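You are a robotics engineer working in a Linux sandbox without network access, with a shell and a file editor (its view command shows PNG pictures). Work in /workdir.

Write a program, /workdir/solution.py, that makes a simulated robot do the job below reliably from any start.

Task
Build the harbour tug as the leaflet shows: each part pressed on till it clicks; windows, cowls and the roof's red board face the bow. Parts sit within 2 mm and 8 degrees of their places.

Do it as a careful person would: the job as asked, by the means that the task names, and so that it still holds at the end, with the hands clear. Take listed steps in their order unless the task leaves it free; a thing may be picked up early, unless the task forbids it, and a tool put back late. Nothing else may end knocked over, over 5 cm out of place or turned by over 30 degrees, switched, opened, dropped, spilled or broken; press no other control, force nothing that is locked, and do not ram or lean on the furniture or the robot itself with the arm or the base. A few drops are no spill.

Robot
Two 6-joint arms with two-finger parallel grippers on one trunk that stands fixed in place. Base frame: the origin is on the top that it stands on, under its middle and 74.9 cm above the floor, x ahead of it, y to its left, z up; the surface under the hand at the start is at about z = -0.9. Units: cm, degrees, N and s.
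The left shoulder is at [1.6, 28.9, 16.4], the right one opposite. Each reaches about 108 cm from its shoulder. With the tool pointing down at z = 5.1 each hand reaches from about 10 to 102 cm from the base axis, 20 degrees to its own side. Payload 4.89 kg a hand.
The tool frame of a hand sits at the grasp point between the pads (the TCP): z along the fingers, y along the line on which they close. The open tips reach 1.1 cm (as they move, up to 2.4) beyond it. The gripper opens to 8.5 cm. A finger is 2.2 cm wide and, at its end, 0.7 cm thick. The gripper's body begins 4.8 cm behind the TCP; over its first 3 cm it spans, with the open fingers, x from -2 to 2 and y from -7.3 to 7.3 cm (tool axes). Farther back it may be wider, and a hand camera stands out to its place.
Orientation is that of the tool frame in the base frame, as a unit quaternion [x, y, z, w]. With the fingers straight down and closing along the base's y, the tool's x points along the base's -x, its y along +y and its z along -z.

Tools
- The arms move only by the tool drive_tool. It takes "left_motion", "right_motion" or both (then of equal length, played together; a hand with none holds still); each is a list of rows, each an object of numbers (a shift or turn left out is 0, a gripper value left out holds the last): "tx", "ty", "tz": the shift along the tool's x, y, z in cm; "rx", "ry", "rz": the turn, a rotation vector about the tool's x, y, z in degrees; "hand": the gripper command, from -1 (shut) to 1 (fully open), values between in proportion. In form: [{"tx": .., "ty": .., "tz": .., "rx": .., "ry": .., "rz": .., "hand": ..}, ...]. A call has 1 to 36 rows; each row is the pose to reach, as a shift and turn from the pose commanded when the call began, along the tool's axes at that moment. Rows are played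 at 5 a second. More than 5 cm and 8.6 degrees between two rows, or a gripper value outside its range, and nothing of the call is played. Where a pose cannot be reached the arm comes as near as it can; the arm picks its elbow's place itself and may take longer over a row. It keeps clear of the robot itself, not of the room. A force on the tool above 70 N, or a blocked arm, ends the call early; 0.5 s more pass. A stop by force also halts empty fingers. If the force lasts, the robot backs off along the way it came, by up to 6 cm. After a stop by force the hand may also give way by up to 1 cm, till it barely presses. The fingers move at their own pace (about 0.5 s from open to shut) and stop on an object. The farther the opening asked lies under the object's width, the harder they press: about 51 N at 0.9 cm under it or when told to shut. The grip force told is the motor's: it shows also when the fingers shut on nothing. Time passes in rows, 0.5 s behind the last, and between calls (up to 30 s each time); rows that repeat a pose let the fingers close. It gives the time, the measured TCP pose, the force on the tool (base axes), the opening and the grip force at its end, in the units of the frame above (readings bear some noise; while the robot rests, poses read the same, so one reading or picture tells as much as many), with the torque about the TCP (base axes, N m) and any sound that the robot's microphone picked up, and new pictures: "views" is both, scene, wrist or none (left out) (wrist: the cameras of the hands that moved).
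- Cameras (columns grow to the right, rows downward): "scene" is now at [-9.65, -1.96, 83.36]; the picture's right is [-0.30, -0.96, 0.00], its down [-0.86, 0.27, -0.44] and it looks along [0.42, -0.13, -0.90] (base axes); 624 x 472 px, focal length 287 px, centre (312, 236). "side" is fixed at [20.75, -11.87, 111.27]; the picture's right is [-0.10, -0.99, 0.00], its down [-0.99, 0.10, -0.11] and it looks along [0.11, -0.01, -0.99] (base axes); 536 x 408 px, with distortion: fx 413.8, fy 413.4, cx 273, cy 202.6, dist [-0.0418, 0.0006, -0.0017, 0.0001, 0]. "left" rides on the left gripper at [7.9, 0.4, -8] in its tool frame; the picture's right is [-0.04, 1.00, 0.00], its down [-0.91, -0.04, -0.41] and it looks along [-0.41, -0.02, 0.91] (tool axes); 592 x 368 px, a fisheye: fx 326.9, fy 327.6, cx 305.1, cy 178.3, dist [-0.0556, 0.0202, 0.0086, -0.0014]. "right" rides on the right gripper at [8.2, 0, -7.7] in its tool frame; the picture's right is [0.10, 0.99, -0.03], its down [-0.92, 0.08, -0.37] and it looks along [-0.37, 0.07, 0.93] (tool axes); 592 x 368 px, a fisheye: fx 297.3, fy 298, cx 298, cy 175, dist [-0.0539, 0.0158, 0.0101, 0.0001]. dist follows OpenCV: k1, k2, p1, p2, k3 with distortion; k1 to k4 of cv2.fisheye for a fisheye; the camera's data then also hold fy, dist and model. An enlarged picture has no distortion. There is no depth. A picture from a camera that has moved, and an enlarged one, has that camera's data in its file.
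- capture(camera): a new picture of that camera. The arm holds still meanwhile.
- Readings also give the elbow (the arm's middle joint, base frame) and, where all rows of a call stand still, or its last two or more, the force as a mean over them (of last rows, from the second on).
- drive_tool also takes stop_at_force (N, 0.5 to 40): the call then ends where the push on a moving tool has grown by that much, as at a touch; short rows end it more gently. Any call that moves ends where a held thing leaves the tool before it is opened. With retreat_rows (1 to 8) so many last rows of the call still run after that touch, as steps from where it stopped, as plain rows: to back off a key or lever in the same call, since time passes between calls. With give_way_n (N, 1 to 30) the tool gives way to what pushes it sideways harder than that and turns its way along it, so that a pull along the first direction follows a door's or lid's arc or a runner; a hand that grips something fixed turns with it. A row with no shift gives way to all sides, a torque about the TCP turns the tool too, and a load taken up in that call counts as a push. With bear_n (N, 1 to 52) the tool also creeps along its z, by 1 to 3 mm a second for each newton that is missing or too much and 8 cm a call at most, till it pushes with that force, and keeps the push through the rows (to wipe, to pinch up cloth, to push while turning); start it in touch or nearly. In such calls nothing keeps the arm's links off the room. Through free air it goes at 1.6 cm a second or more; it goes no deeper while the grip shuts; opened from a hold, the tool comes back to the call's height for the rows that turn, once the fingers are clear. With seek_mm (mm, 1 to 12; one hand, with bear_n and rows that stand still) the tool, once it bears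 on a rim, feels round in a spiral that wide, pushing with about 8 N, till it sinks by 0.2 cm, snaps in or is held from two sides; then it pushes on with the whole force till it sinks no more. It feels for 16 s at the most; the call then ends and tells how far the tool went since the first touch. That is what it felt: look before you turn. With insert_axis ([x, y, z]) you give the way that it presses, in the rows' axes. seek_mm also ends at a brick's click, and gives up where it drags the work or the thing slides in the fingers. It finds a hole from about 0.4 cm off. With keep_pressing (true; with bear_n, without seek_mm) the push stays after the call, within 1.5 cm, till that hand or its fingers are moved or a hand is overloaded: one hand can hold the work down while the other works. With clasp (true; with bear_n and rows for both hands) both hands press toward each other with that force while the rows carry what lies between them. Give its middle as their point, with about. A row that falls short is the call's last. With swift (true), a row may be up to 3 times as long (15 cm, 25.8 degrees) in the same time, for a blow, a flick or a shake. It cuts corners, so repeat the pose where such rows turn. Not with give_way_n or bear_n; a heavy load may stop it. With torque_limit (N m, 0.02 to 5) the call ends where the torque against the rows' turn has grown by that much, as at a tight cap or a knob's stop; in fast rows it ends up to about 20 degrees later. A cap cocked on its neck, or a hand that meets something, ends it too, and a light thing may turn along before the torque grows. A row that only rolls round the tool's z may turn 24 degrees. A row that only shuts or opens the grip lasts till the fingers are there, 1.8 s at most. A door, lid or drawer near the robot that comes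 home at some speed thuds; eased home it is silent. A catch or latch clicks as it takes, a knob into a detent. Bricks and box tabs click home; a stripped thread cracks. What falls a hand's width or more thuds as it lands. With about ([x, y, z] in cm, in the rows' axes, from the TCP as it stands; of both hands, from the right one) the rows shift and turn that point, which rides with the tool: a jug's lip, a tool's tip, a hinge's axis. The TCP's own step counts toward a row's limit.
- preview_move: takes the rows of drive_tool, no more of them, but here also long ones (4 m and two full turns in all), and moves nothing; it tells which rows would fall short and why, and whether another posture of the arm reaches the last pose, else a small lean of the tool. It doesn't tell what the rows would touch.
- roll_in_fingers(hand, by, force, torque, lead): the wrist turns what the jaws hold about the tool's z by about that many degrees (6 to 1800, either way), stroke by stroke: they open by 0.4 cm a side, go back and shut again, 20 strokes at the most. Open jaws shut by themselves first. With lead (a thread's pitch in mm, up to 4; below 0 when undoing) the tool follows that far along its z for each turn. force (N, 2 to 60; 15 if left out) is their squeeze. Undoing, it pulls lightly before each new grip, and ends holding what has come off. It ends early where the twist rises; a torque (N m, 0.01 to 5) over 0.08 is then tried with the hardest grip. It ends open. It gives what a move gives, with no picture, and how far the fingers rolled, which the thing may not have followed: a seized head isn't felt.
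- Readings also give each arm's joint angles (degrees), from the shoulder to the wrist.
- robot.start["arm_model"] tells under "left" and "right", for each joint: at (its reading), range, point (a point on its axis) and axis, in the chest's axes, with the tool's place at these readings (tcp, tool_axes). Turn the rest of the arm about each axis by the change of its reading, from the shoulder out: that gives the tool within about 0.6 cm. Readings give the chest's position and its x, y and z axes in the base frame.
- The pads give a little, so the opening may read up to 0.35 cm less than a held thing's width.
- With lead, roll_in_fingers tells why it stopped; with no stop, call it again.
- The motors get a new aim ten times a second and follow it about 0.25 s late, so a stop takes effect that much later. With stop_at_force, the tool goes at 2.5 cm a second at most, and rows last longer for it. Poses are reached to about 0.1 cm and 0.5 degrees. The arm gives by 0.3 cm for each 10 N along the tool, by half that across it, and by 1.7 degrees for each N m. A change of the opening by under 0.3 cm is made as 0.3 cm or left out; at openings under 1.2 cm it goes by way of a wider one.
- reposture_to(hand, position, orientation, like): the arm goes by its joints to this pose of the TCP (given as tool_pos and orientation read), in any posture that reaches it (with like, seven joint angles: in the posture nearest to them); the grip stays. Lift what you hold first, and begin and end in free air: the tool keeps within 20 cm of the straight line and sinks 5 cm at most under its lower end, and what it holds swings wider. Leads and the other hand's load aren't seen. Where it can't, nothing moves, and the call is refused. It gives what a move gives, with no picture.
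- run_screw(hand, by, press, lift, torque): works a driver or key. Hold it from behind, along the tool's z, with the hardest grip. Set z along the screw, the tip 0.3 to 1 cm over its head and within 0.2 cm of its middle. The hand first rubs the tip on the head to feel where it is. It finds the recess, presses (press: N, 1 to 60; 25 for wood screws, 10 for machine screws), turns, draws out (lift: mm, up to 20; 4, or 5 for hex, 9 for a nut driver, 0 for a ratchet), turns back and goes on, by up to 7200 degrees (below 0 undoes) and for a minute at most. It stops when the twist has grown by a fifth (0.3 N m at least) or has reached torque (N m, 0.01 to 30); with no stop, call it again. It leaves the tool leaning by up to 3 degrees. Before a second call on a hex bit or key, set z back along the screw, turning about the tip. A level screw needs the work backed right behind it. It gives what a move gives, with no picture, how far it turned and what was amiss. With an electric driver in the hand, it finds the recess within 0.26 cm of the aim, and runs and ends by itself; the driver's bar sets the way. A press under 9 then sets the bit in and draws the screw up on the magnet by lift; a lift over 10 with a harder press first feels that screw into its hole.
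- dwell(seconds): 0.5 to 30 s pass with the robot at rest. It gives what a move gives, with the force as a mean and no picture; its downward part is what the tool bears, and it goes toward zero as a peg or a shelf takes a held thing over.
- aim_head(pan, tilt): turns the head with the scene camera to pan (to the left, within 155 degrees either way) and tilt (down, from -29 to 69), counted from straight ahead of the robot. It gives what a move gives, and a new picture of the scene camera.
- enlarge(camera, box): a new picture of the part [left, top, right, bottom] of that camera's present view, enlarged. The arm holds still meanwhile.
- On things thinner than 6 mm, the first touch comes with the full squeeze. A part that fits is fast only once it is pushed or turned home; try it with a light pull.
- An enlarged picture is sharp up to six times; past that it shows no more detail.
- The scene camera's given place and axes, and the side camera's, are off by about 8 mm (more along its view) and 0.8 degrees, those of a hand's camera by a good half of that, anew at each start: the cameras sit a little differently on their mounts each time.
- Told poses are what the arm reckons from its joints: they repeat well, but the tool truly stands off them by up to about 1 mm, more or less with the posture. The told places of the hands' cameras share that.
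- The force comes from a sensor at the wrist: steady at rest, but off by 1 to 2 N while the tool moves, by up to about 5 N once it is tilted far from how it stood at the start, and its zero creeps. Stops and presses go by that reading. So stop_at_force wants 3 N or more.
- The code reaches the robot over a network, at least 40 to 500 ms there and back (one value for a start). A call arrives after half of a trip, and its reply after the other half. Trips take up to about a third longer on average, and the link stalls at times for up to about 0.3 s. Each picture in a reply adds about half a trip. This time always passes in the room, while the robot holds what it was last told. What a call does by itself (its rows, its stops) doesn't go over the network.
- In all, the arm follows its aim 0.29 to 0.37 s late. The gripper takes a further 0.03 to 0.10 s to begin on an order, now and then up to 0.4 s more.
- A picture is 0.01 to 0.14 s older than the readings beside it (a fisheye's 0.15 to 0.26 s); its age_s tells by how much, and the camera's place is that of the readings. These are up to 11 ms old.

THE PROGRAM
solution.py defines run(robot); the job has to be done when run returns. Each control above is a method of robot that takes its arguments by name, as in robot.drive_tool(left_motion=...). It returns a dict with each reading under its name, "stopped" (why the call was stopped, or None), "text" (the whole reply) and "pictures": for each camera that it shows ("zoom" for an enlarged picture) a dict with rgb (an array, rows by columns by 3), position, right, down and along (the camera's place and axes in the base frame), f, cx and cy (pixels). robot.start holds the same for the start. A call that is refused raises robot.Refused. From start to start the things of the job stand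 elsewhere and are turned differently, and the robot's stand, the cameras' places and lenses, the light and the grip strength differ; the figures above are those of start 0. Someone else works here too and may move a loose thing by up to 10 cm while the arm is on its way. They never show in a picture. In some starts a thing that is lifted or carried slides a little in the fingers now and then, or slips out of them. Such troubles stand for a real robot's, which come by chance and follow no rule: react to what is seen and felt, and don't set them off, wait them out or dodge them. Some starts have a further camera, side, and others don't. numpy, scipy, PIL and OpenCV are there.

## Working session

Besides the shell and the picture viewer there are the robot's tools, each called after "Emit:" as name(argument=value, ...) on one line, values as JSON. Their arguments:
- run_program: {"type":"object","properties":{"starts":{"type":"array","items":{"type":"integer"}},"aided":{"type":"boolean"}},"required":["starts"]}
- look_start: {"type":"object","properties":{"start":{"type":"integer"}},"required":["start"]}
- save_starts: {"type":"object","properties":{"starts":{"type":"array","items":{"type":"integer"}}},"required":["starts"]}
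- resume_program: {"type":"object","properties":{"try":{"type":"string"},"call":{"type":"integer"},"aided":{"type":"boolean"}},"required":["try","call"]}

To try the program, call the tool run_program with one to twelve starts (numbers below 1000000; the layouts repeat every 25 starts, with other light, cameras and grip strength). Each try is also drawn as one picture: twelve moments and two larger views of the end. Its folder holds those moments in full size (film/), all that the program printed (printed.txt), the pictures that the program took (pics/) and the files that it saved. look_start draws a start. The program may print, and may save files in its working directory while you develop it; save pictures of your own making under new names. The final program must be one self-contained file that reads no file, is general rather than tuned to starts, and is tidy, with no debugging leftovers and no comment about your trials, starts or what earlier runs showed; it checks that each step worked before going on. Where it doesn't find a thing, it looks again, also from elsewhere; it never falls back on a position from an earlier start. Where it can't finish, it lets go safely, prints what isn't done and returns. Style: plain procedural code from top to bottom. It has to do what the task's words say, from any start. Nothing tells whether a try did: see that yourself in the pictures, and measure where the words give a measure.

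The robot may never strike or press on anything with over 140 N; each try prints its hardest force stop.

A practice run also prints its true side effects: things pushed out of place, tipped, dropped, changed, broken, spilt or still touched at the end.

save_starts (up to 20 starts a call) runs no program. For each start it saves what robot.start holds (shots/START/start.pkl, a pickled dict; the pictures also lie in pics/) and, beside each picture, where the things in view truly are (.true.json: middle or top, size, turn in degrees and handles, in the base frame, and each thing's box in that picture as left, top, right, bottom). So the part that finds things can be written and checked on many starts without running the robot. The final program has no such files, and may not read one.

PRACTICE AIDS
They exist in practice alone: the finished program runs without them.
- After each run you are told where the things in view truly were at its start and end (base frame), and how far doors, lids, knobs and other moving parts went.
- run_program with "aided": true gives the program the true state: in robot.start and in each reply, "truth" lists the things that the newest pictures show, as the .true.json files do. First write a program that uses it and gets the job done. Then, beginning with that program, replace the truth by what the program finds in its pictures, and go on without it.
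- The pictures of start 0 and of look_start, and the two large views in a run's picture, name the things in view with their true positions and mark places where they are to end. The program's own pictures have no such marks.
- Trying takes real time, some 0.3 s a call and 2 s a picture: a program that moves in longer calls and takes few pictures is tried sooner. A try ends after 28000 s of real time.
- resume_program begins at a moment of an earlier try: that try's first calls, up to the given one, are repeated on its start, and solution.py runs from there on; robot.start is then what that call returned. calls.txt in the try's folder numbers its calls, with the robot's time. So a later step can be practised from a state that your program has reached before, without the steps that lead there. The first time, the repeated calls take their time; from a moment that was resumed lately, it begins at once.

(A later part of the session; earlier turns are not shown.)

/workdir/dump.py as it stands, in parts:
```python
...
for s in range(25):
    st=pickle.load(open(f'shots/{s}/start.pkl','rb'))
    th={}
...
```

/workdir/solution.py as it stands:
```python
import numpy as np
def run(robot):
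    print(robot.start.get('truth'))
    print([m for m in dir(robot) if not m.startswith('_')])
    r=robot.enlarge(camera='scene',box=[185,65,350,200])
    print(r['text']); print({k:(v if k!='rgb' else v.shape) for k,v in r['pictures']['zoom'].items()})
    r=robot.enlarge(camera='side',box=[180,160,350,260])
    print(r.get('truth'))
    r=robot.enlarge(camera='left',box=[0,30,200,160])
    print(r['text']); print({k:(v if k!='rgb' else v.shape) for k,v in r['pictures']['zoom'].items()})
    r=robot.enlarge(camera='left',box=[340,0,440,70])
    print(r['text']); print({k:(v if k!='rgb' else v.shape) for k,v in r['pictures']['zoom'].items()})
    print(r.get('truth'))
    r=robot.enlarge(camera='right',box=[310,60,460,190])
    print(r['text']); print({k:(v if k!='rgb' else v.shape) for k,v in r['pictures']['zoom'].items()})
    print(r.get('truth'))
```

View /workdir/runs/004_start0/film.png

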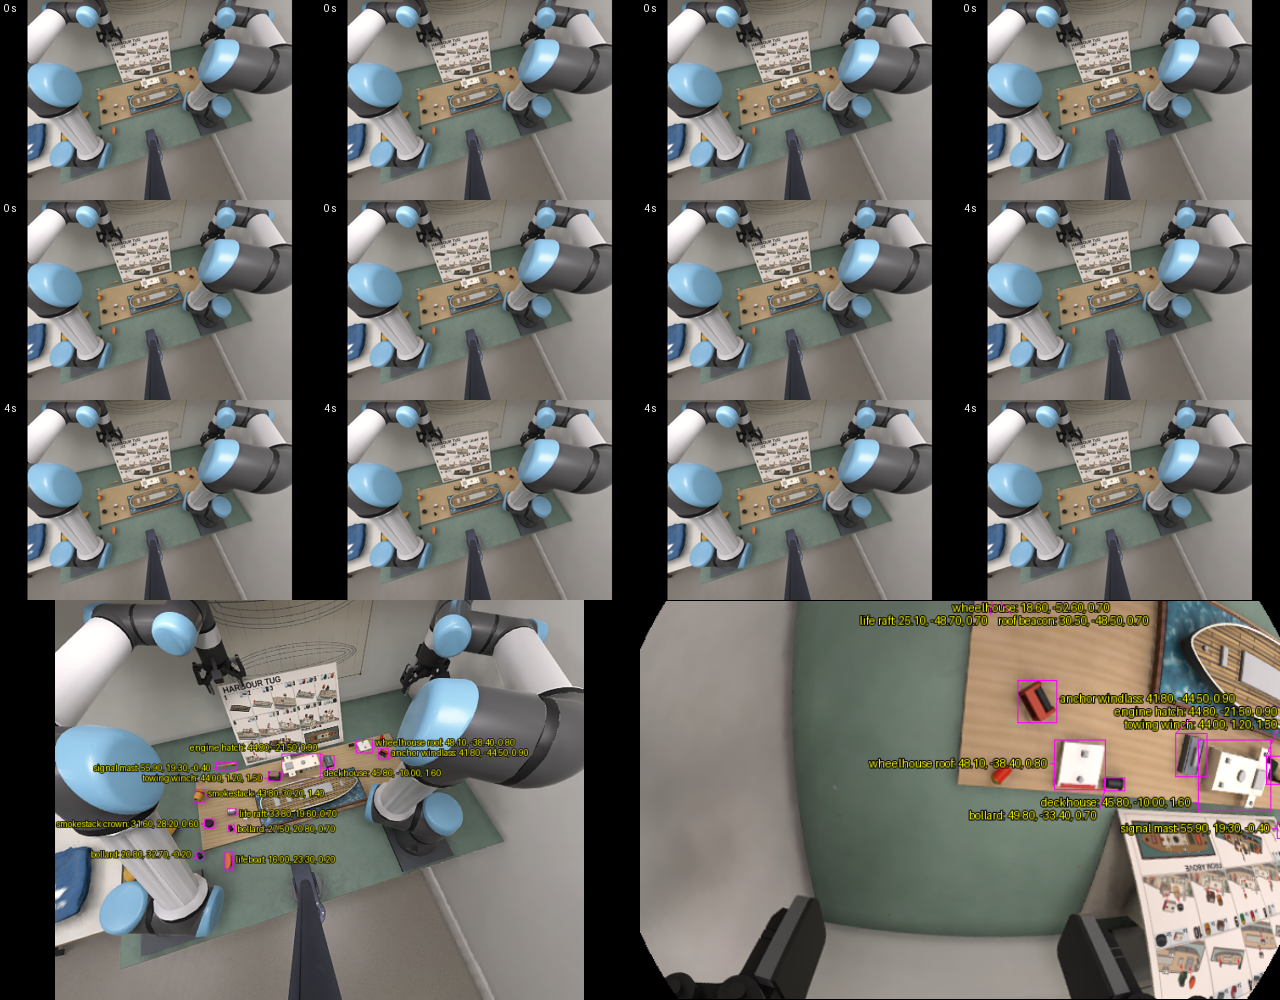

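View /workdir/runs/004_start0/pics/001_zoom.png

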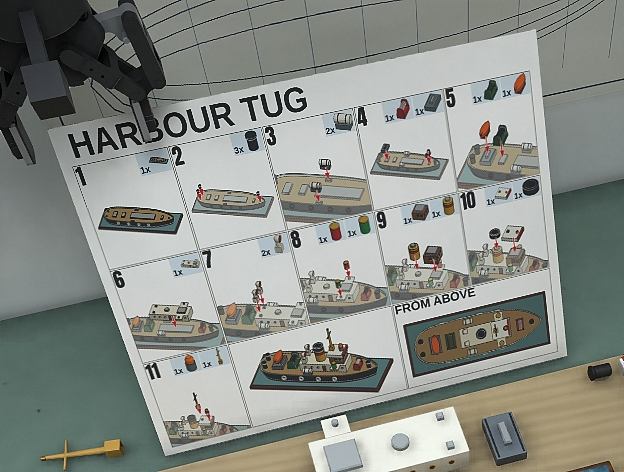

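View /workdir/runs/004_start0/pics/002_zoom.png

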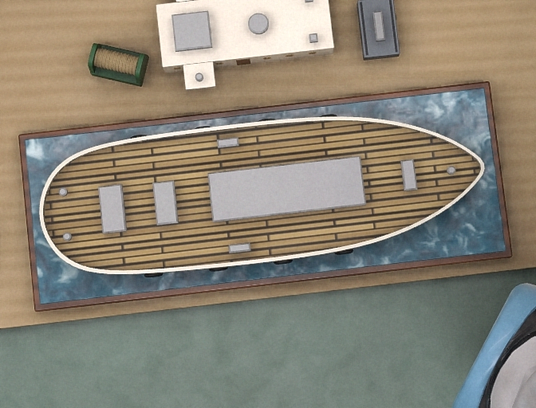

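View /workdir/runs/004_start0/pics/004_zoom.png

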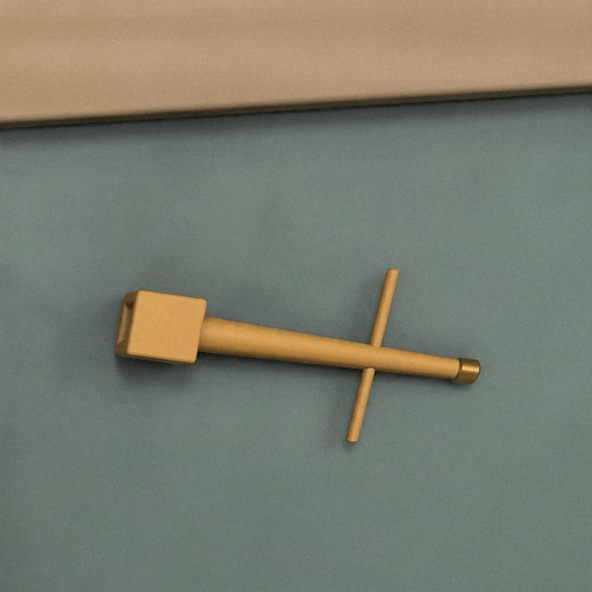

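View /workdir/runs/004_start0/pics/005_zoom.png

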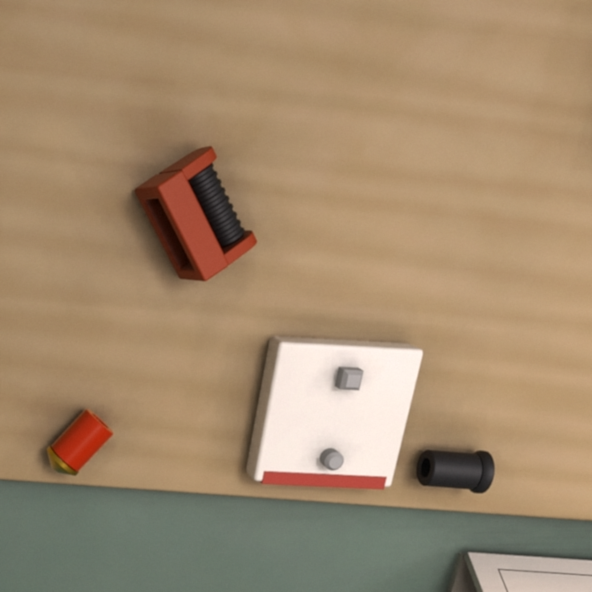

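```bash
cd /workdir && cat > base.py <<'E'
import numpy as np, cv2, pickle
from scipy.spatial.transform import Rotation as Rot
def pose(R=None,p=(0,0,0)):
    T=np.eye(4)
    if R is not None: T[:3,:3]=R
    T[:3,3]=p
    return T
def rot(axis,deg):
    a=np.array({'x':(1,0,0),'y':(0,1,0),'z':(0,0,1)}[axis] if isinstance(axis,str) else axis,float)
    return Rot.from_rotvec(a/np.linalg.norm(a)*np.radians(deg)).as_matrix()
DOWN=np.diag([-1.,1,-1])
inv=np.linalg.inv
class Bot:
    def __init__(s,robot):
        s.r=robot; s.last=robot.start; s.log=[]
    def T(s,h):
        return pose(Rot.from_quat(s.last[h+'_orientation']).as_matrix(),s.last[h+'_tool_pos'])
    def rows(s,h,Ts,hand=None,step=4.5,turn=8):
        T0=s.T(h); A=T0; out=[]
        for B in Ts:
            rv=Rot.from_matrix(A[:3,:3].T@B[:3,:3]).as_rotvec()
            n=int(max(1,np.ceil(np.linalg.norm(B[:3,3]-A[:3,3])/step),np.ceil(np.degrees(np.linalg.norm(rv))/turn)))
            for i in range(1,n+1):
                out.append(pose(A[:3,:3]@Rot.from_rotvec(rv*i/n).as_matrix(),A[:3,3]+(B[:3,3]-A[:3,3])*i/n))
            A=B
        return out
    def move(s,h,*Ts,hand=None,step=4.5,turn=8,**kw):
        path=s.rows(h,Ts,step=step,turn=turn)
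        T0=s.T(h)
        while path:
            part,path=path[:36],path[36:]
            rows=[]
            for B in part:
                D=inv(T0)@B; rv=np.degrees(Rot.from_matrix(D[:3,:3]).as_rotvec())
                row=dict(zip(('tx','ty','tz','rx','ry','rz'),map(float,[*D[:3,3],*rv])))
                if hand is not None: row['hand']=hand
                rows.append(row)
            s.last=s.r.drive_tool(**{h+'_motion':rows},**kw)
            T0=part[-1]
            if s.last['stopped']: print('STOP',s.last['stopped']); break
        E=inv(Ts[-1])@s.T(h)
        print(h,'err',E[:3,3].round(2),np.degrees(Rot.from_matrix(E[:3,:3]).as_rotvec()).round(2),s.last[h+'_joint angles'],s.last['time_s'])
        return s.last
    def cap(s,c):
        p=s.r.capture(camera=c)['pictures'][c]; s.keep(c,p); return p
    def zoom(s,c,box):
        p=s.r.enlarge(camera=c,box=[float(b) for b in box])['pictures']['zoom']; p['box']=box; s.keep(c,p); return p
    def keep(s,c,p):
        p['cam']=c
        p['T']={h:s.T(h) for h in('left','right')}; p['q']={h:s.last[h+'_joint angles'] for h in('left','right')}
        p['w']={h:s.last[h+'_width'] for h in('left','right')}
        s.log.append(p)
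    def save(s): pickle.dump(s.log,open('log.pkl','wb'))
def project(p,X):
    X=np.atleast_2d(X)-p['position']; x,y,z=X@p['right'],X@p['down'],X@p['along']
    if p.get('model')=='fisheye':
        r=np.hypot(x,y)+1e-12; t=np.arctan2(r,z); k=p['dist']
        d=t*(1+k[0]*t**2+k[1]*t**4+k[2]*t**6+k[3]*t**8)
        return np.c_[p['cx']+p['f']*d*x/r,p['cy']+p['fy']*d*y/r]
    return np.c_[p['cx']+p['f']*x/z,p['cy']+p.get('fy',p['f'])*y/z]
def campose(p): return pose(np.c_[p['right'],p['down'],p['along']],p['position'])
def look_pose(mount,target,dist,az,el,flip=False):
    """tool pose with the camera dist from target, looking along azimuth az, el degrees down."""
    d=rot('z',az)@rot('y',el)@[1,0,0]; right=rot('z',az)@[0,-1,0]
    if flip: right=-right
    return pose(np.c_[right,np.cross(d,right),d],np.array(target)-d*dist)@inv(mount)
E
cat > ex.py <<'E'
def run(robot):
    b=Bot(robot)
    M={h:inv(b.T(h))@campose(robot.start['pictures'][h]) for h in('left','right')}
    print(M)
    b.move('left',pose(DOWN,[40,5,35]))
    r=b.move('left',look_pose(M['left'],[60,-10,13],45,0,45,True))
    print(r['text'])
    p=b.cap('left')
    for y in (60,140,220):
        for x in (130,210,290,370):
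            b.zoom('left',[x,y,x+100,y+100])
    b.move('left',look_pose(M['left'],[32,-11,3],32,0,90,True))
    b.cap('left')
    for x in (100,230,360):
        b.zoom('left',[x,100,x+150,250])
    b.move('left',look_pose(M['left'],[32,-11,3],36,0,50,True))
    b.cap('left')
    for x in (100,230,360):
        b.zoom('left',[x,100,x+150,250])
    b.save()
E
cat base.py ex.py > solution.py
```

```text
(no output)
```

Emit:
run_program(starts=[0])

```text
start 0: the program ran to its end; ended at 24 s after 25 calls; force stops 0; side effects: none; picture: runs/005_start0/film.png
truly, at the start (base frame, cm): deckhouse middle [45.8, -10.0, 1.6], turned 90.0 degrees; towing winch middle [44.0, 1.2, 1.5], turned -19.0 degrees; engine hatch middle [44.8, -21.5, 0.9], turned -90.0 degrees; lifeboat middle [16.0, 23.3, 0.2], turned -96.0 degrees; anchor windlass middle [41.8, -44.5, 0.9], turned 127.0 degrees; wheelhouse middle [18.6, -52.6, 0.7], turned 163.0 degrees; wheelhouse roof middle [48.1, -38.4, 0.8], turned 2.0 degrees; signal mast middle [55.9, 19.3, -0.4], turned 80.0 degrees; roof beacon middle [30.5, -48.5, 0.7], turned -158.0 degrees; smokestack middle [43.8, 30.2, 1.4], turned -85.0 degrees; smokestack crown middle [31.6, 28.2, 0.6], turned 159.0 degrees; bollard middle [20.8, 32.7, -0.2], turned -64.0 degrees; bollard middle [27.5, 20.8, 0.7], turned -72.0 degrees; bollard middle [49.8, -33.4, 0.7], turned -179.0 degrees; life raft middle [33.8, 19.6, 0.7], turned 85.0 degrees; life raft middle [25.1, -48.7, 0.7], turned 45.0 degrees
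truly, at the end (base frame, cm): deckhouse middle [45.8, -10.0, 1.6], turned 90.0 degrees; towing winch middle [44.0, 1.2, 1.5], turned -19.0 degrees; engine hatch middle [44.8, -21.5, 0.9], turned -90.0 degrees; lifeboat middle [16.0, 23.3, 0.2], turned -96.0 degrees; anchor windlass middle [41.8, -44.5, 0.9], turned 127.0 degrees; wheelhouse middle [18.6, -52.6, 0.7], turned 163.0 degrees; wheelhouse roof middle [48.1, -38.4, 0.8], turned 2.0 degrees; signal mast middle [55.9, 19.3, -0.4], turned 80.0 degrees; roof beacon middle [30.5, -48.5, 0.7], turned -158.0 degrees; smokestack middle [43.8, 30.2, 1.4], turned -85.0 degrees; smokestack crown middle [31.6, 28.2, 0.6], turned 159.0 degrees; bollard middle [20.8, 32.7, -0.2], turned -64.0 degrees; bollard middle [27.5, 20.8, 0.7], turned -72.0 degrees; bollard middle [49.8, -33.4, 0.7], turned -179.0 degrees; life raft middle [33.8, 19.6, 0.7], turned 85.0 degrees; life raft middle [25.1, -48.7, 0.7], turned 45.0 degrees
{'left': array([[-4.290e-02, -9.120e-01, -4.080e-01,  7.750e+00],
       [ 9.991e-01, -3.920e-02, -1.740e-02,  5.500e-01],
       [-2.000e-04, -4.083e-01,  9.129e-01, -7.960e+00],
       [ 0.000e+00,  0.000e+00,  0.000e+00,  1.000e+00]]), 'right': array([[ 0.0987, -0.9249, -0.3671,  8.35  ],
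       [ 0.9946,  0.0798,  0.0664,  0.03  ],
       [-0.0321, -0.3718,  0.9278, -7.63  ],
       [ 0.    ,  0.    ,  0.    ,  1.    ]])}
left err [ 0.02  0.05 -0.02] [ 0.   -0.23  0.  ] [32.0, -1.1, 0.0, 90.7, 89.7, 90.1, 32.0] 2.1
left err [-0.03 -0.06  0.03] [-0.15  0.14 -0.2 ] [52.1, 9.5, 0.0, 77.3, 99.8, 106.3, 52.9] 4.0
time_s: 4.0
left_tool_pos: [38.31, -10.28, 40.14]
left_orientation: [-0.023, 0.983, -0.003, 0.18]
left_force: [-0.7, -0.1, 0.2]
left_wrist_torque: [0.09, -0.11, 0.02]
left_width: 8.53
left_gripper_force: 0.0
left_joint angles: [52.1, 9.5, 0.0, 77.3, 99.8, 106.3, 52.9]
left_elbow: [9.7, 36.0, 58.29]
right_tool_pos: [47.65, -53.15, 26.25]
right_orientation: [0.0, 1.0, 0.0, 0.0]
right_force: [0.3, -0.3, 0.1]
right_wrist_torque: [0.03, 0.04, 0.0]
right_width: 8.53
right_gripper_force: 0.0
right_joint angles: [-33.1, -10.1, 0.0, 111.5, 101.5, 90.0, -33.1]
right_elbow: [0.09, -37.41, 58.2]
left joints allow a turn about the tool's z of: [220.0, -120.0]
chest position: [0.01, 0.01, 16.4]
chest axes: [[1.0, 0.0, 0.0], [0.0, 1.0, 0.0], [0.0, 0.0, 1.0]]
head pan, tilt: [-17.2, 64.1]
left err [0.01 0.05 0.02] [0.01 0.27 0.12] [41.5, 23.2, 0.0, 75.0, 79.6, 74.1, 41.3] 15.7
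left err [-0.05 -0.01 -0.02] [ 0.1 -0.2 -0.1] [69.2, 5.9, 0.0, 101.0, 112.8, 105.0, 70.9] 20.9
```

```bash
cd /workdir && cat > util.py <<'E'
from base import *
import glob
def load(n): return pickle.load(open(sorted(glob.glob(f'runs/{n:03d}_*/log.pkl'))[0],'rb'))
def save(n,im): cv2.imwrite('pics/'+n+'.png',cv2.cvtColor(np.clip(im,0,255).astype(np.uint8),cv2.COLOR_RGB2BGR) if im.ndim==3 else np.clip(im,0,255).astype(np.uint8))
def stitch(ps,f):
    xs=[];ys=[]
    for p in ps:
        h,w=p['rgb'].shape[:2]
        xs+=[(-p['cx'])/p['f'],(w-p['cx'])/p['f']]; ys+=[(-p['cy'])/p['f'],(h-p['cy'])/p['f']]
    W,H=int((max(xs)-min(xs))*f),int((max(ys)-min(ys))*f)
    out=np.zeros((H,W,3),np.uint8)
    for p in ps:
        k=f/p['f']; A=np.array([[k,0,-p['cx']*k-min(xs)*f],[0,k,-p['cy']*k-min(ys)*f]])
        cv2.warpAffine(p['rgb'],A,(W,H),out,cv2.INTER_CUBIC,cv2.BORDER_TRANSPARENT)
    return out
def tile(ims,nc,sz=None):
    if sz: ims=[cv2.resize(i,(sz,int(sz*i.shape[0]/i.shape[1])),interpolation=cv2.INTER_AREA) for i in ims]
    h=max(i.shape[0] for i in ims);w=max(i.shape[1] for i in ims)
    nr=(len(ims)+nc-1)//nc; o=np.zeros((nr*h,nc*w,3),np.uint8)
    for k,i in enumerate(ims): o[k//nc*h:k//nc*h+i.shape[0],k%nc*w:k%nc*w+i.shape[1]]=i if i.ndim==3 else i[...,None]
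    return o
E
python3 -c "
from util import *
L=load(5)
print([(p['f']) for p in L])
im=stitch(L[1:13],1800)[::-1,::-1]; print(im.shape); save('a',im)
save('b',stitch(L[14:17],1100)[::-1,::-1]); save('c',stitch(L[18:21],1100)[::-1,::-1])
"
```

```text
[326.9, 1454.5, 1748.1, 1764.4, 1504.1, 1560.7, 1848.1, 1863.6, 1608.1, 1394.8, 1662.5, 1679.4, 1448.2, 326.9, 996.3, 1234.9, 997.0, 326.9, 996.3, 1234.9, 997.0]
(1786, 2289, 3)
```

View /workdir/pics/a.png

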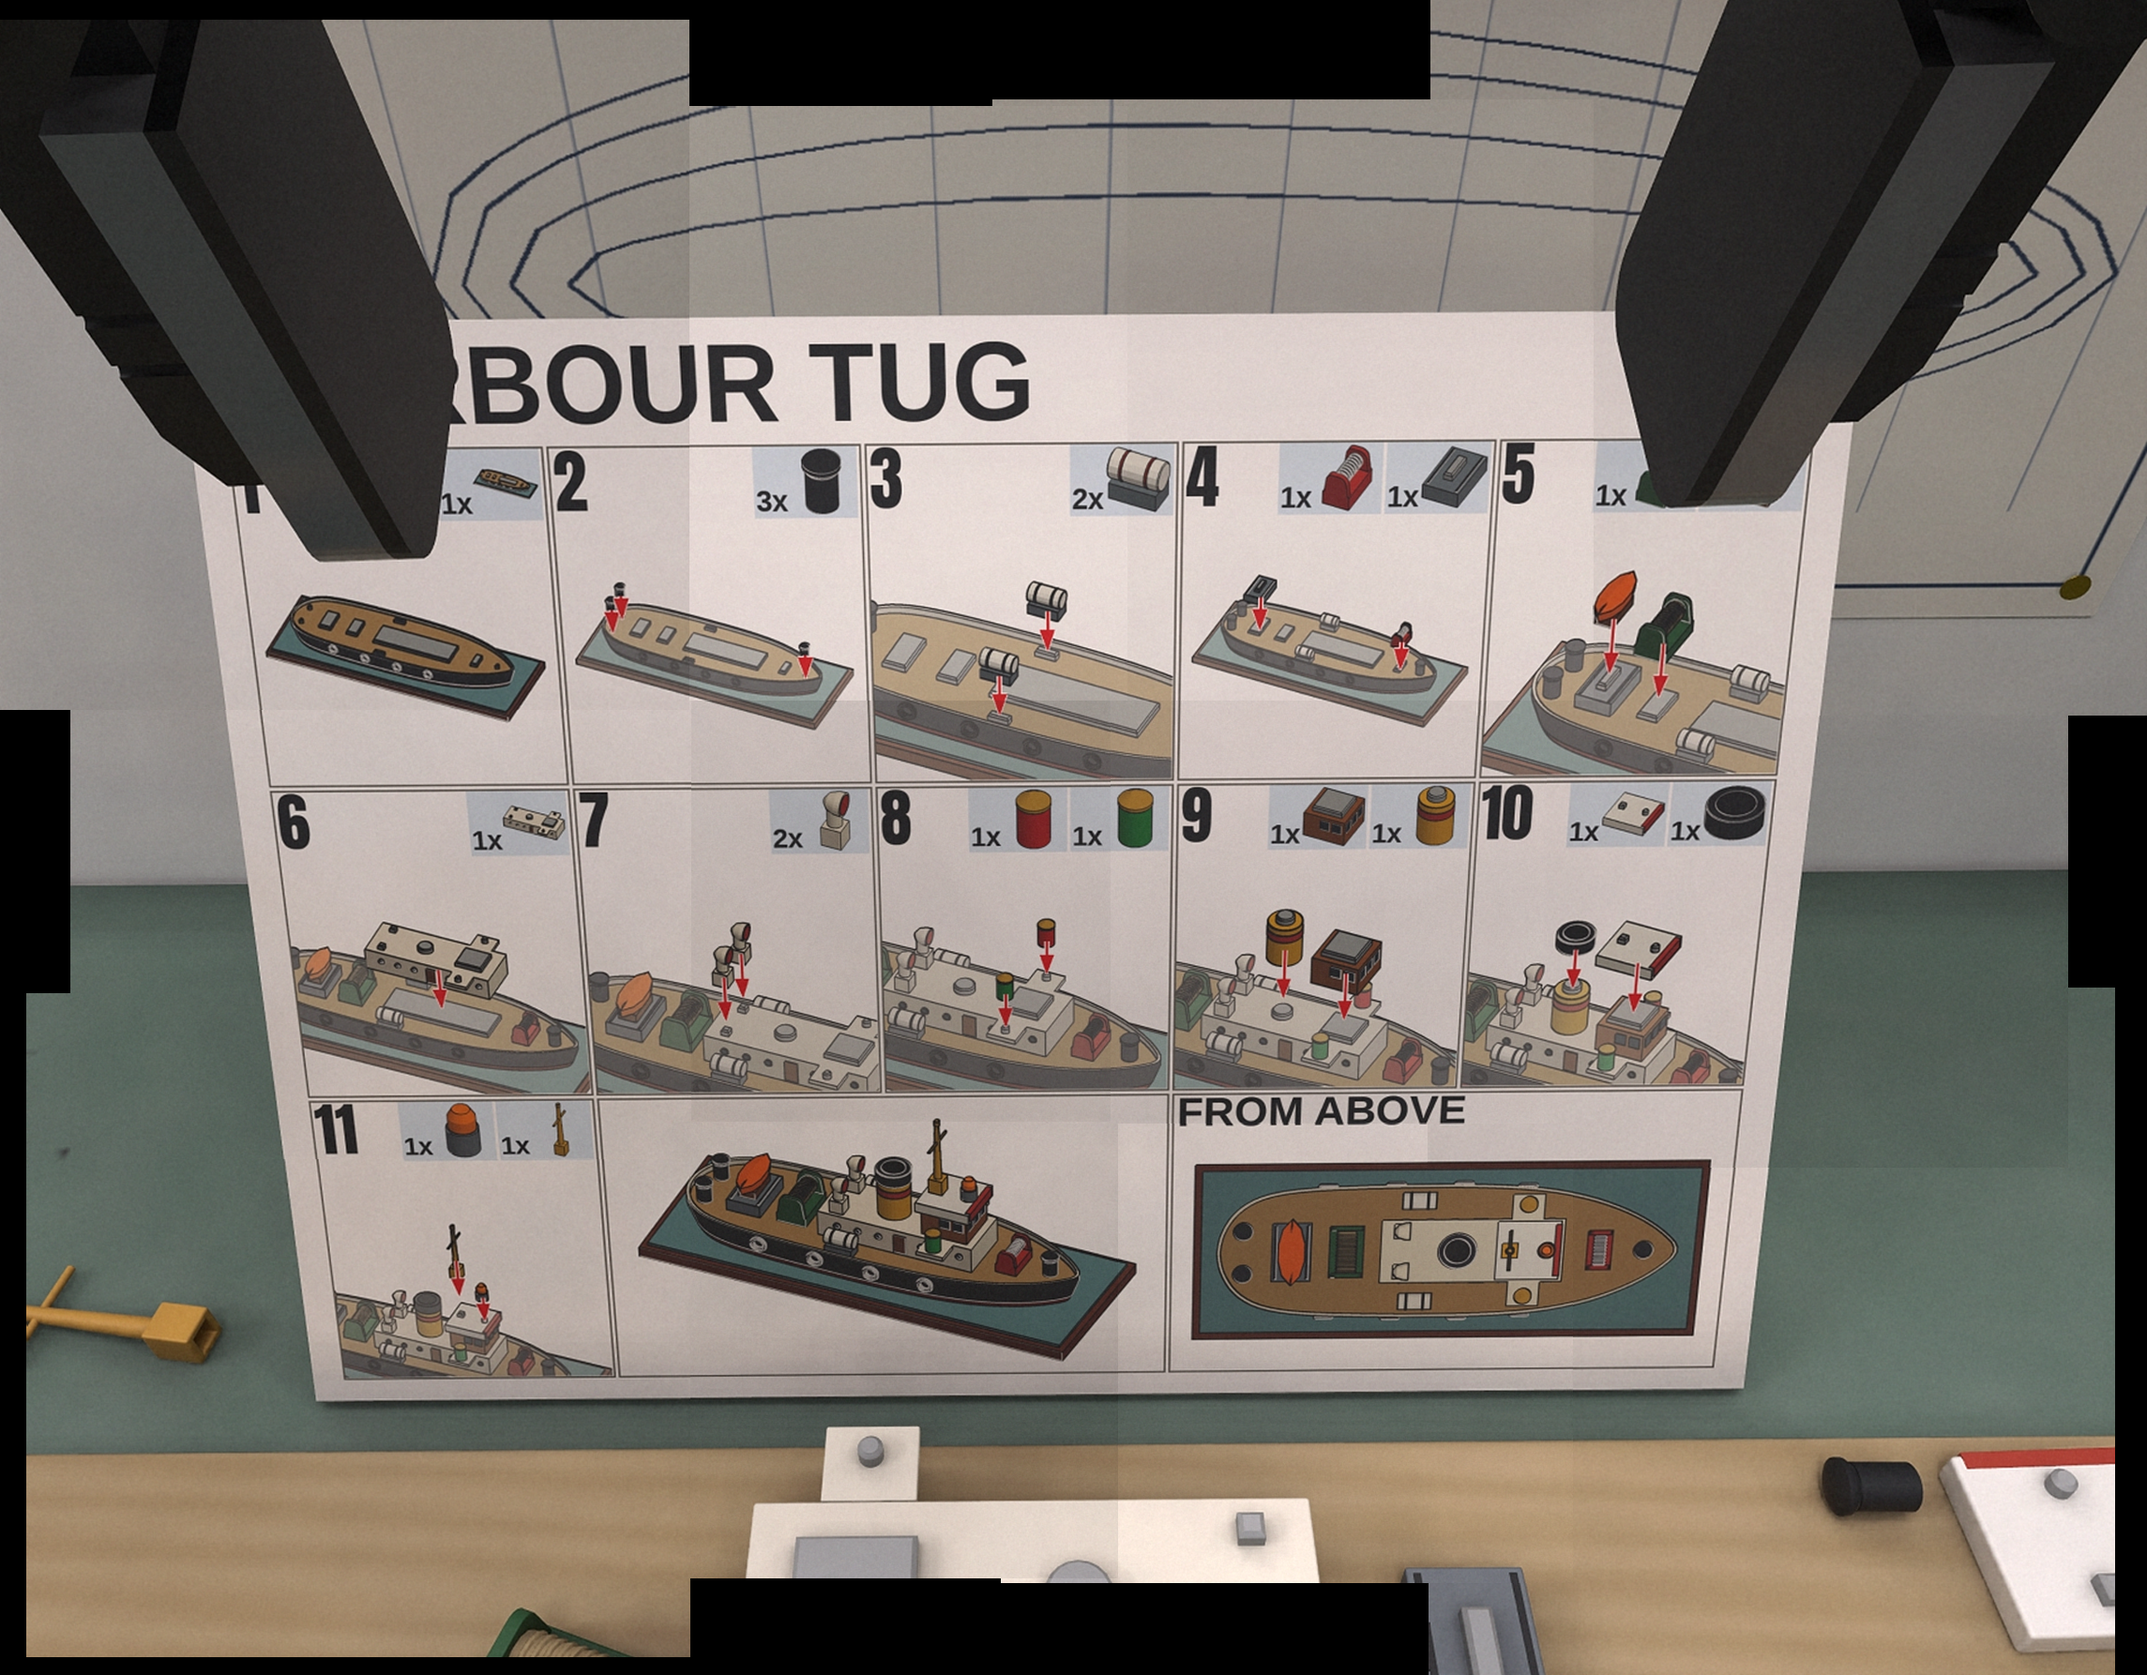

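View /workdir/pics/b.png

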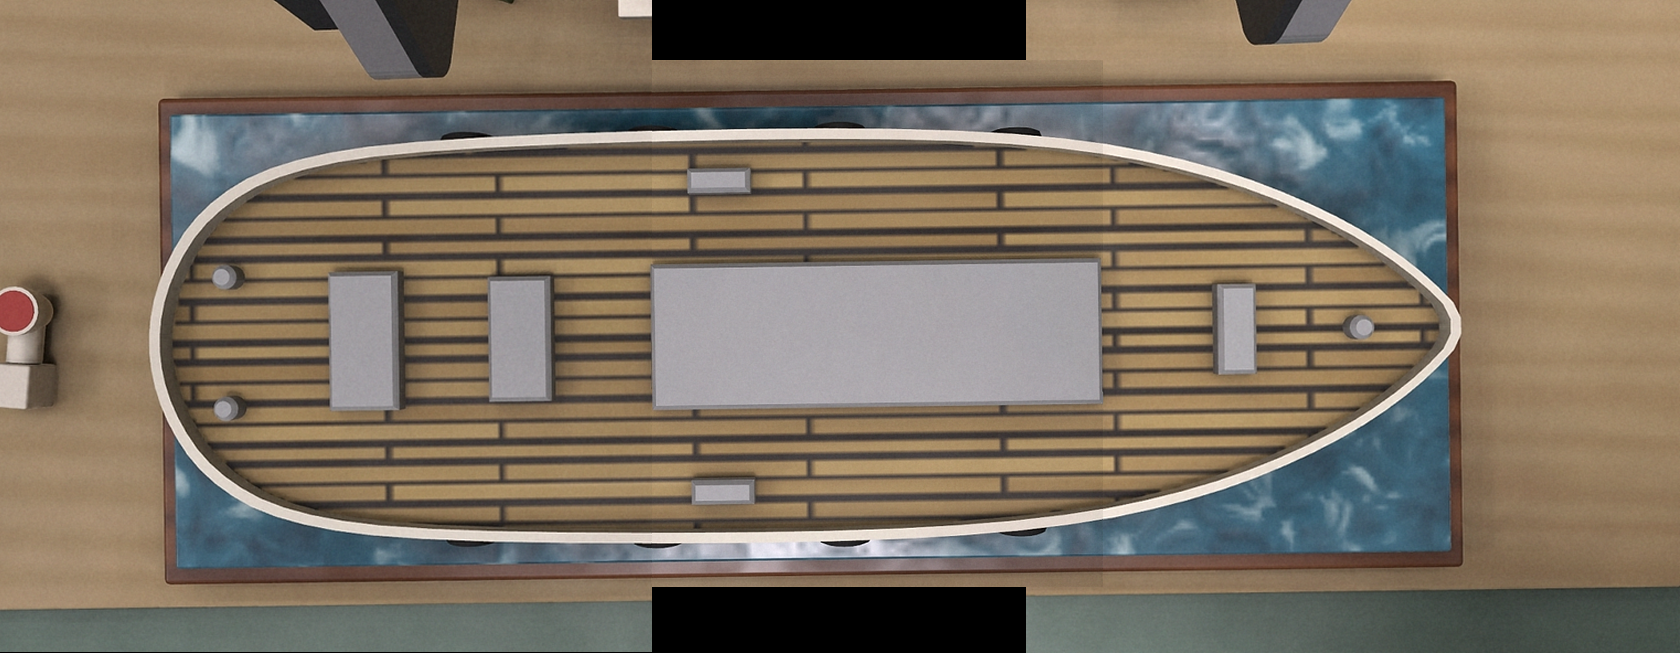

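View /workdir/pics/c.png

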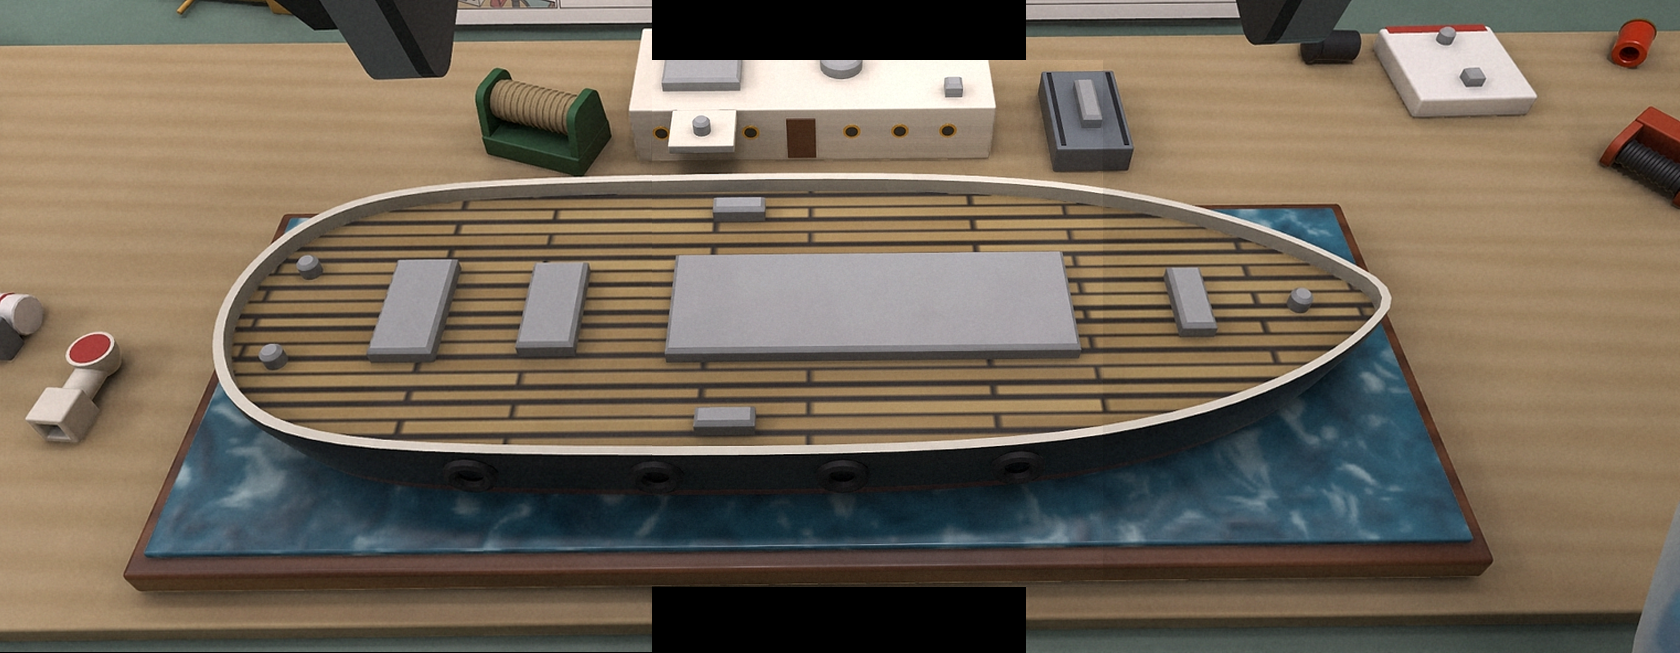

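```bash
cd /workdir && cat > ov.py <<'E'
from util import *
import json
def proj2(p,X):
    if p.get('model')=='radial':
        X=X-p['position']; x,y,z=X@p['right'],X@p['down'],X@p['along']; x=x/z;y=y/z
        r2=x*x+y*y;k=p['dist'];d=1+k[0]*r2+k[1]*r2*r2
        return np.c_[p['cx']+p['f']*x*d,p['cy']+p['fy']*y*d]
    return project(p,X)
ims=[]
for s in range(25):
    st=pickle.load(open(f'shots/{s}/start.pkl','rb'))
    im=st['pictures']['scene']['rgb'].copy()
    cv2.putText(im,str(s),(5,40),0,1.4,(255,255,0),3)
    ims.append(im)
save('a',tile(ims,5,400))
E
python3 ov.py
```

```text
(no output)
```

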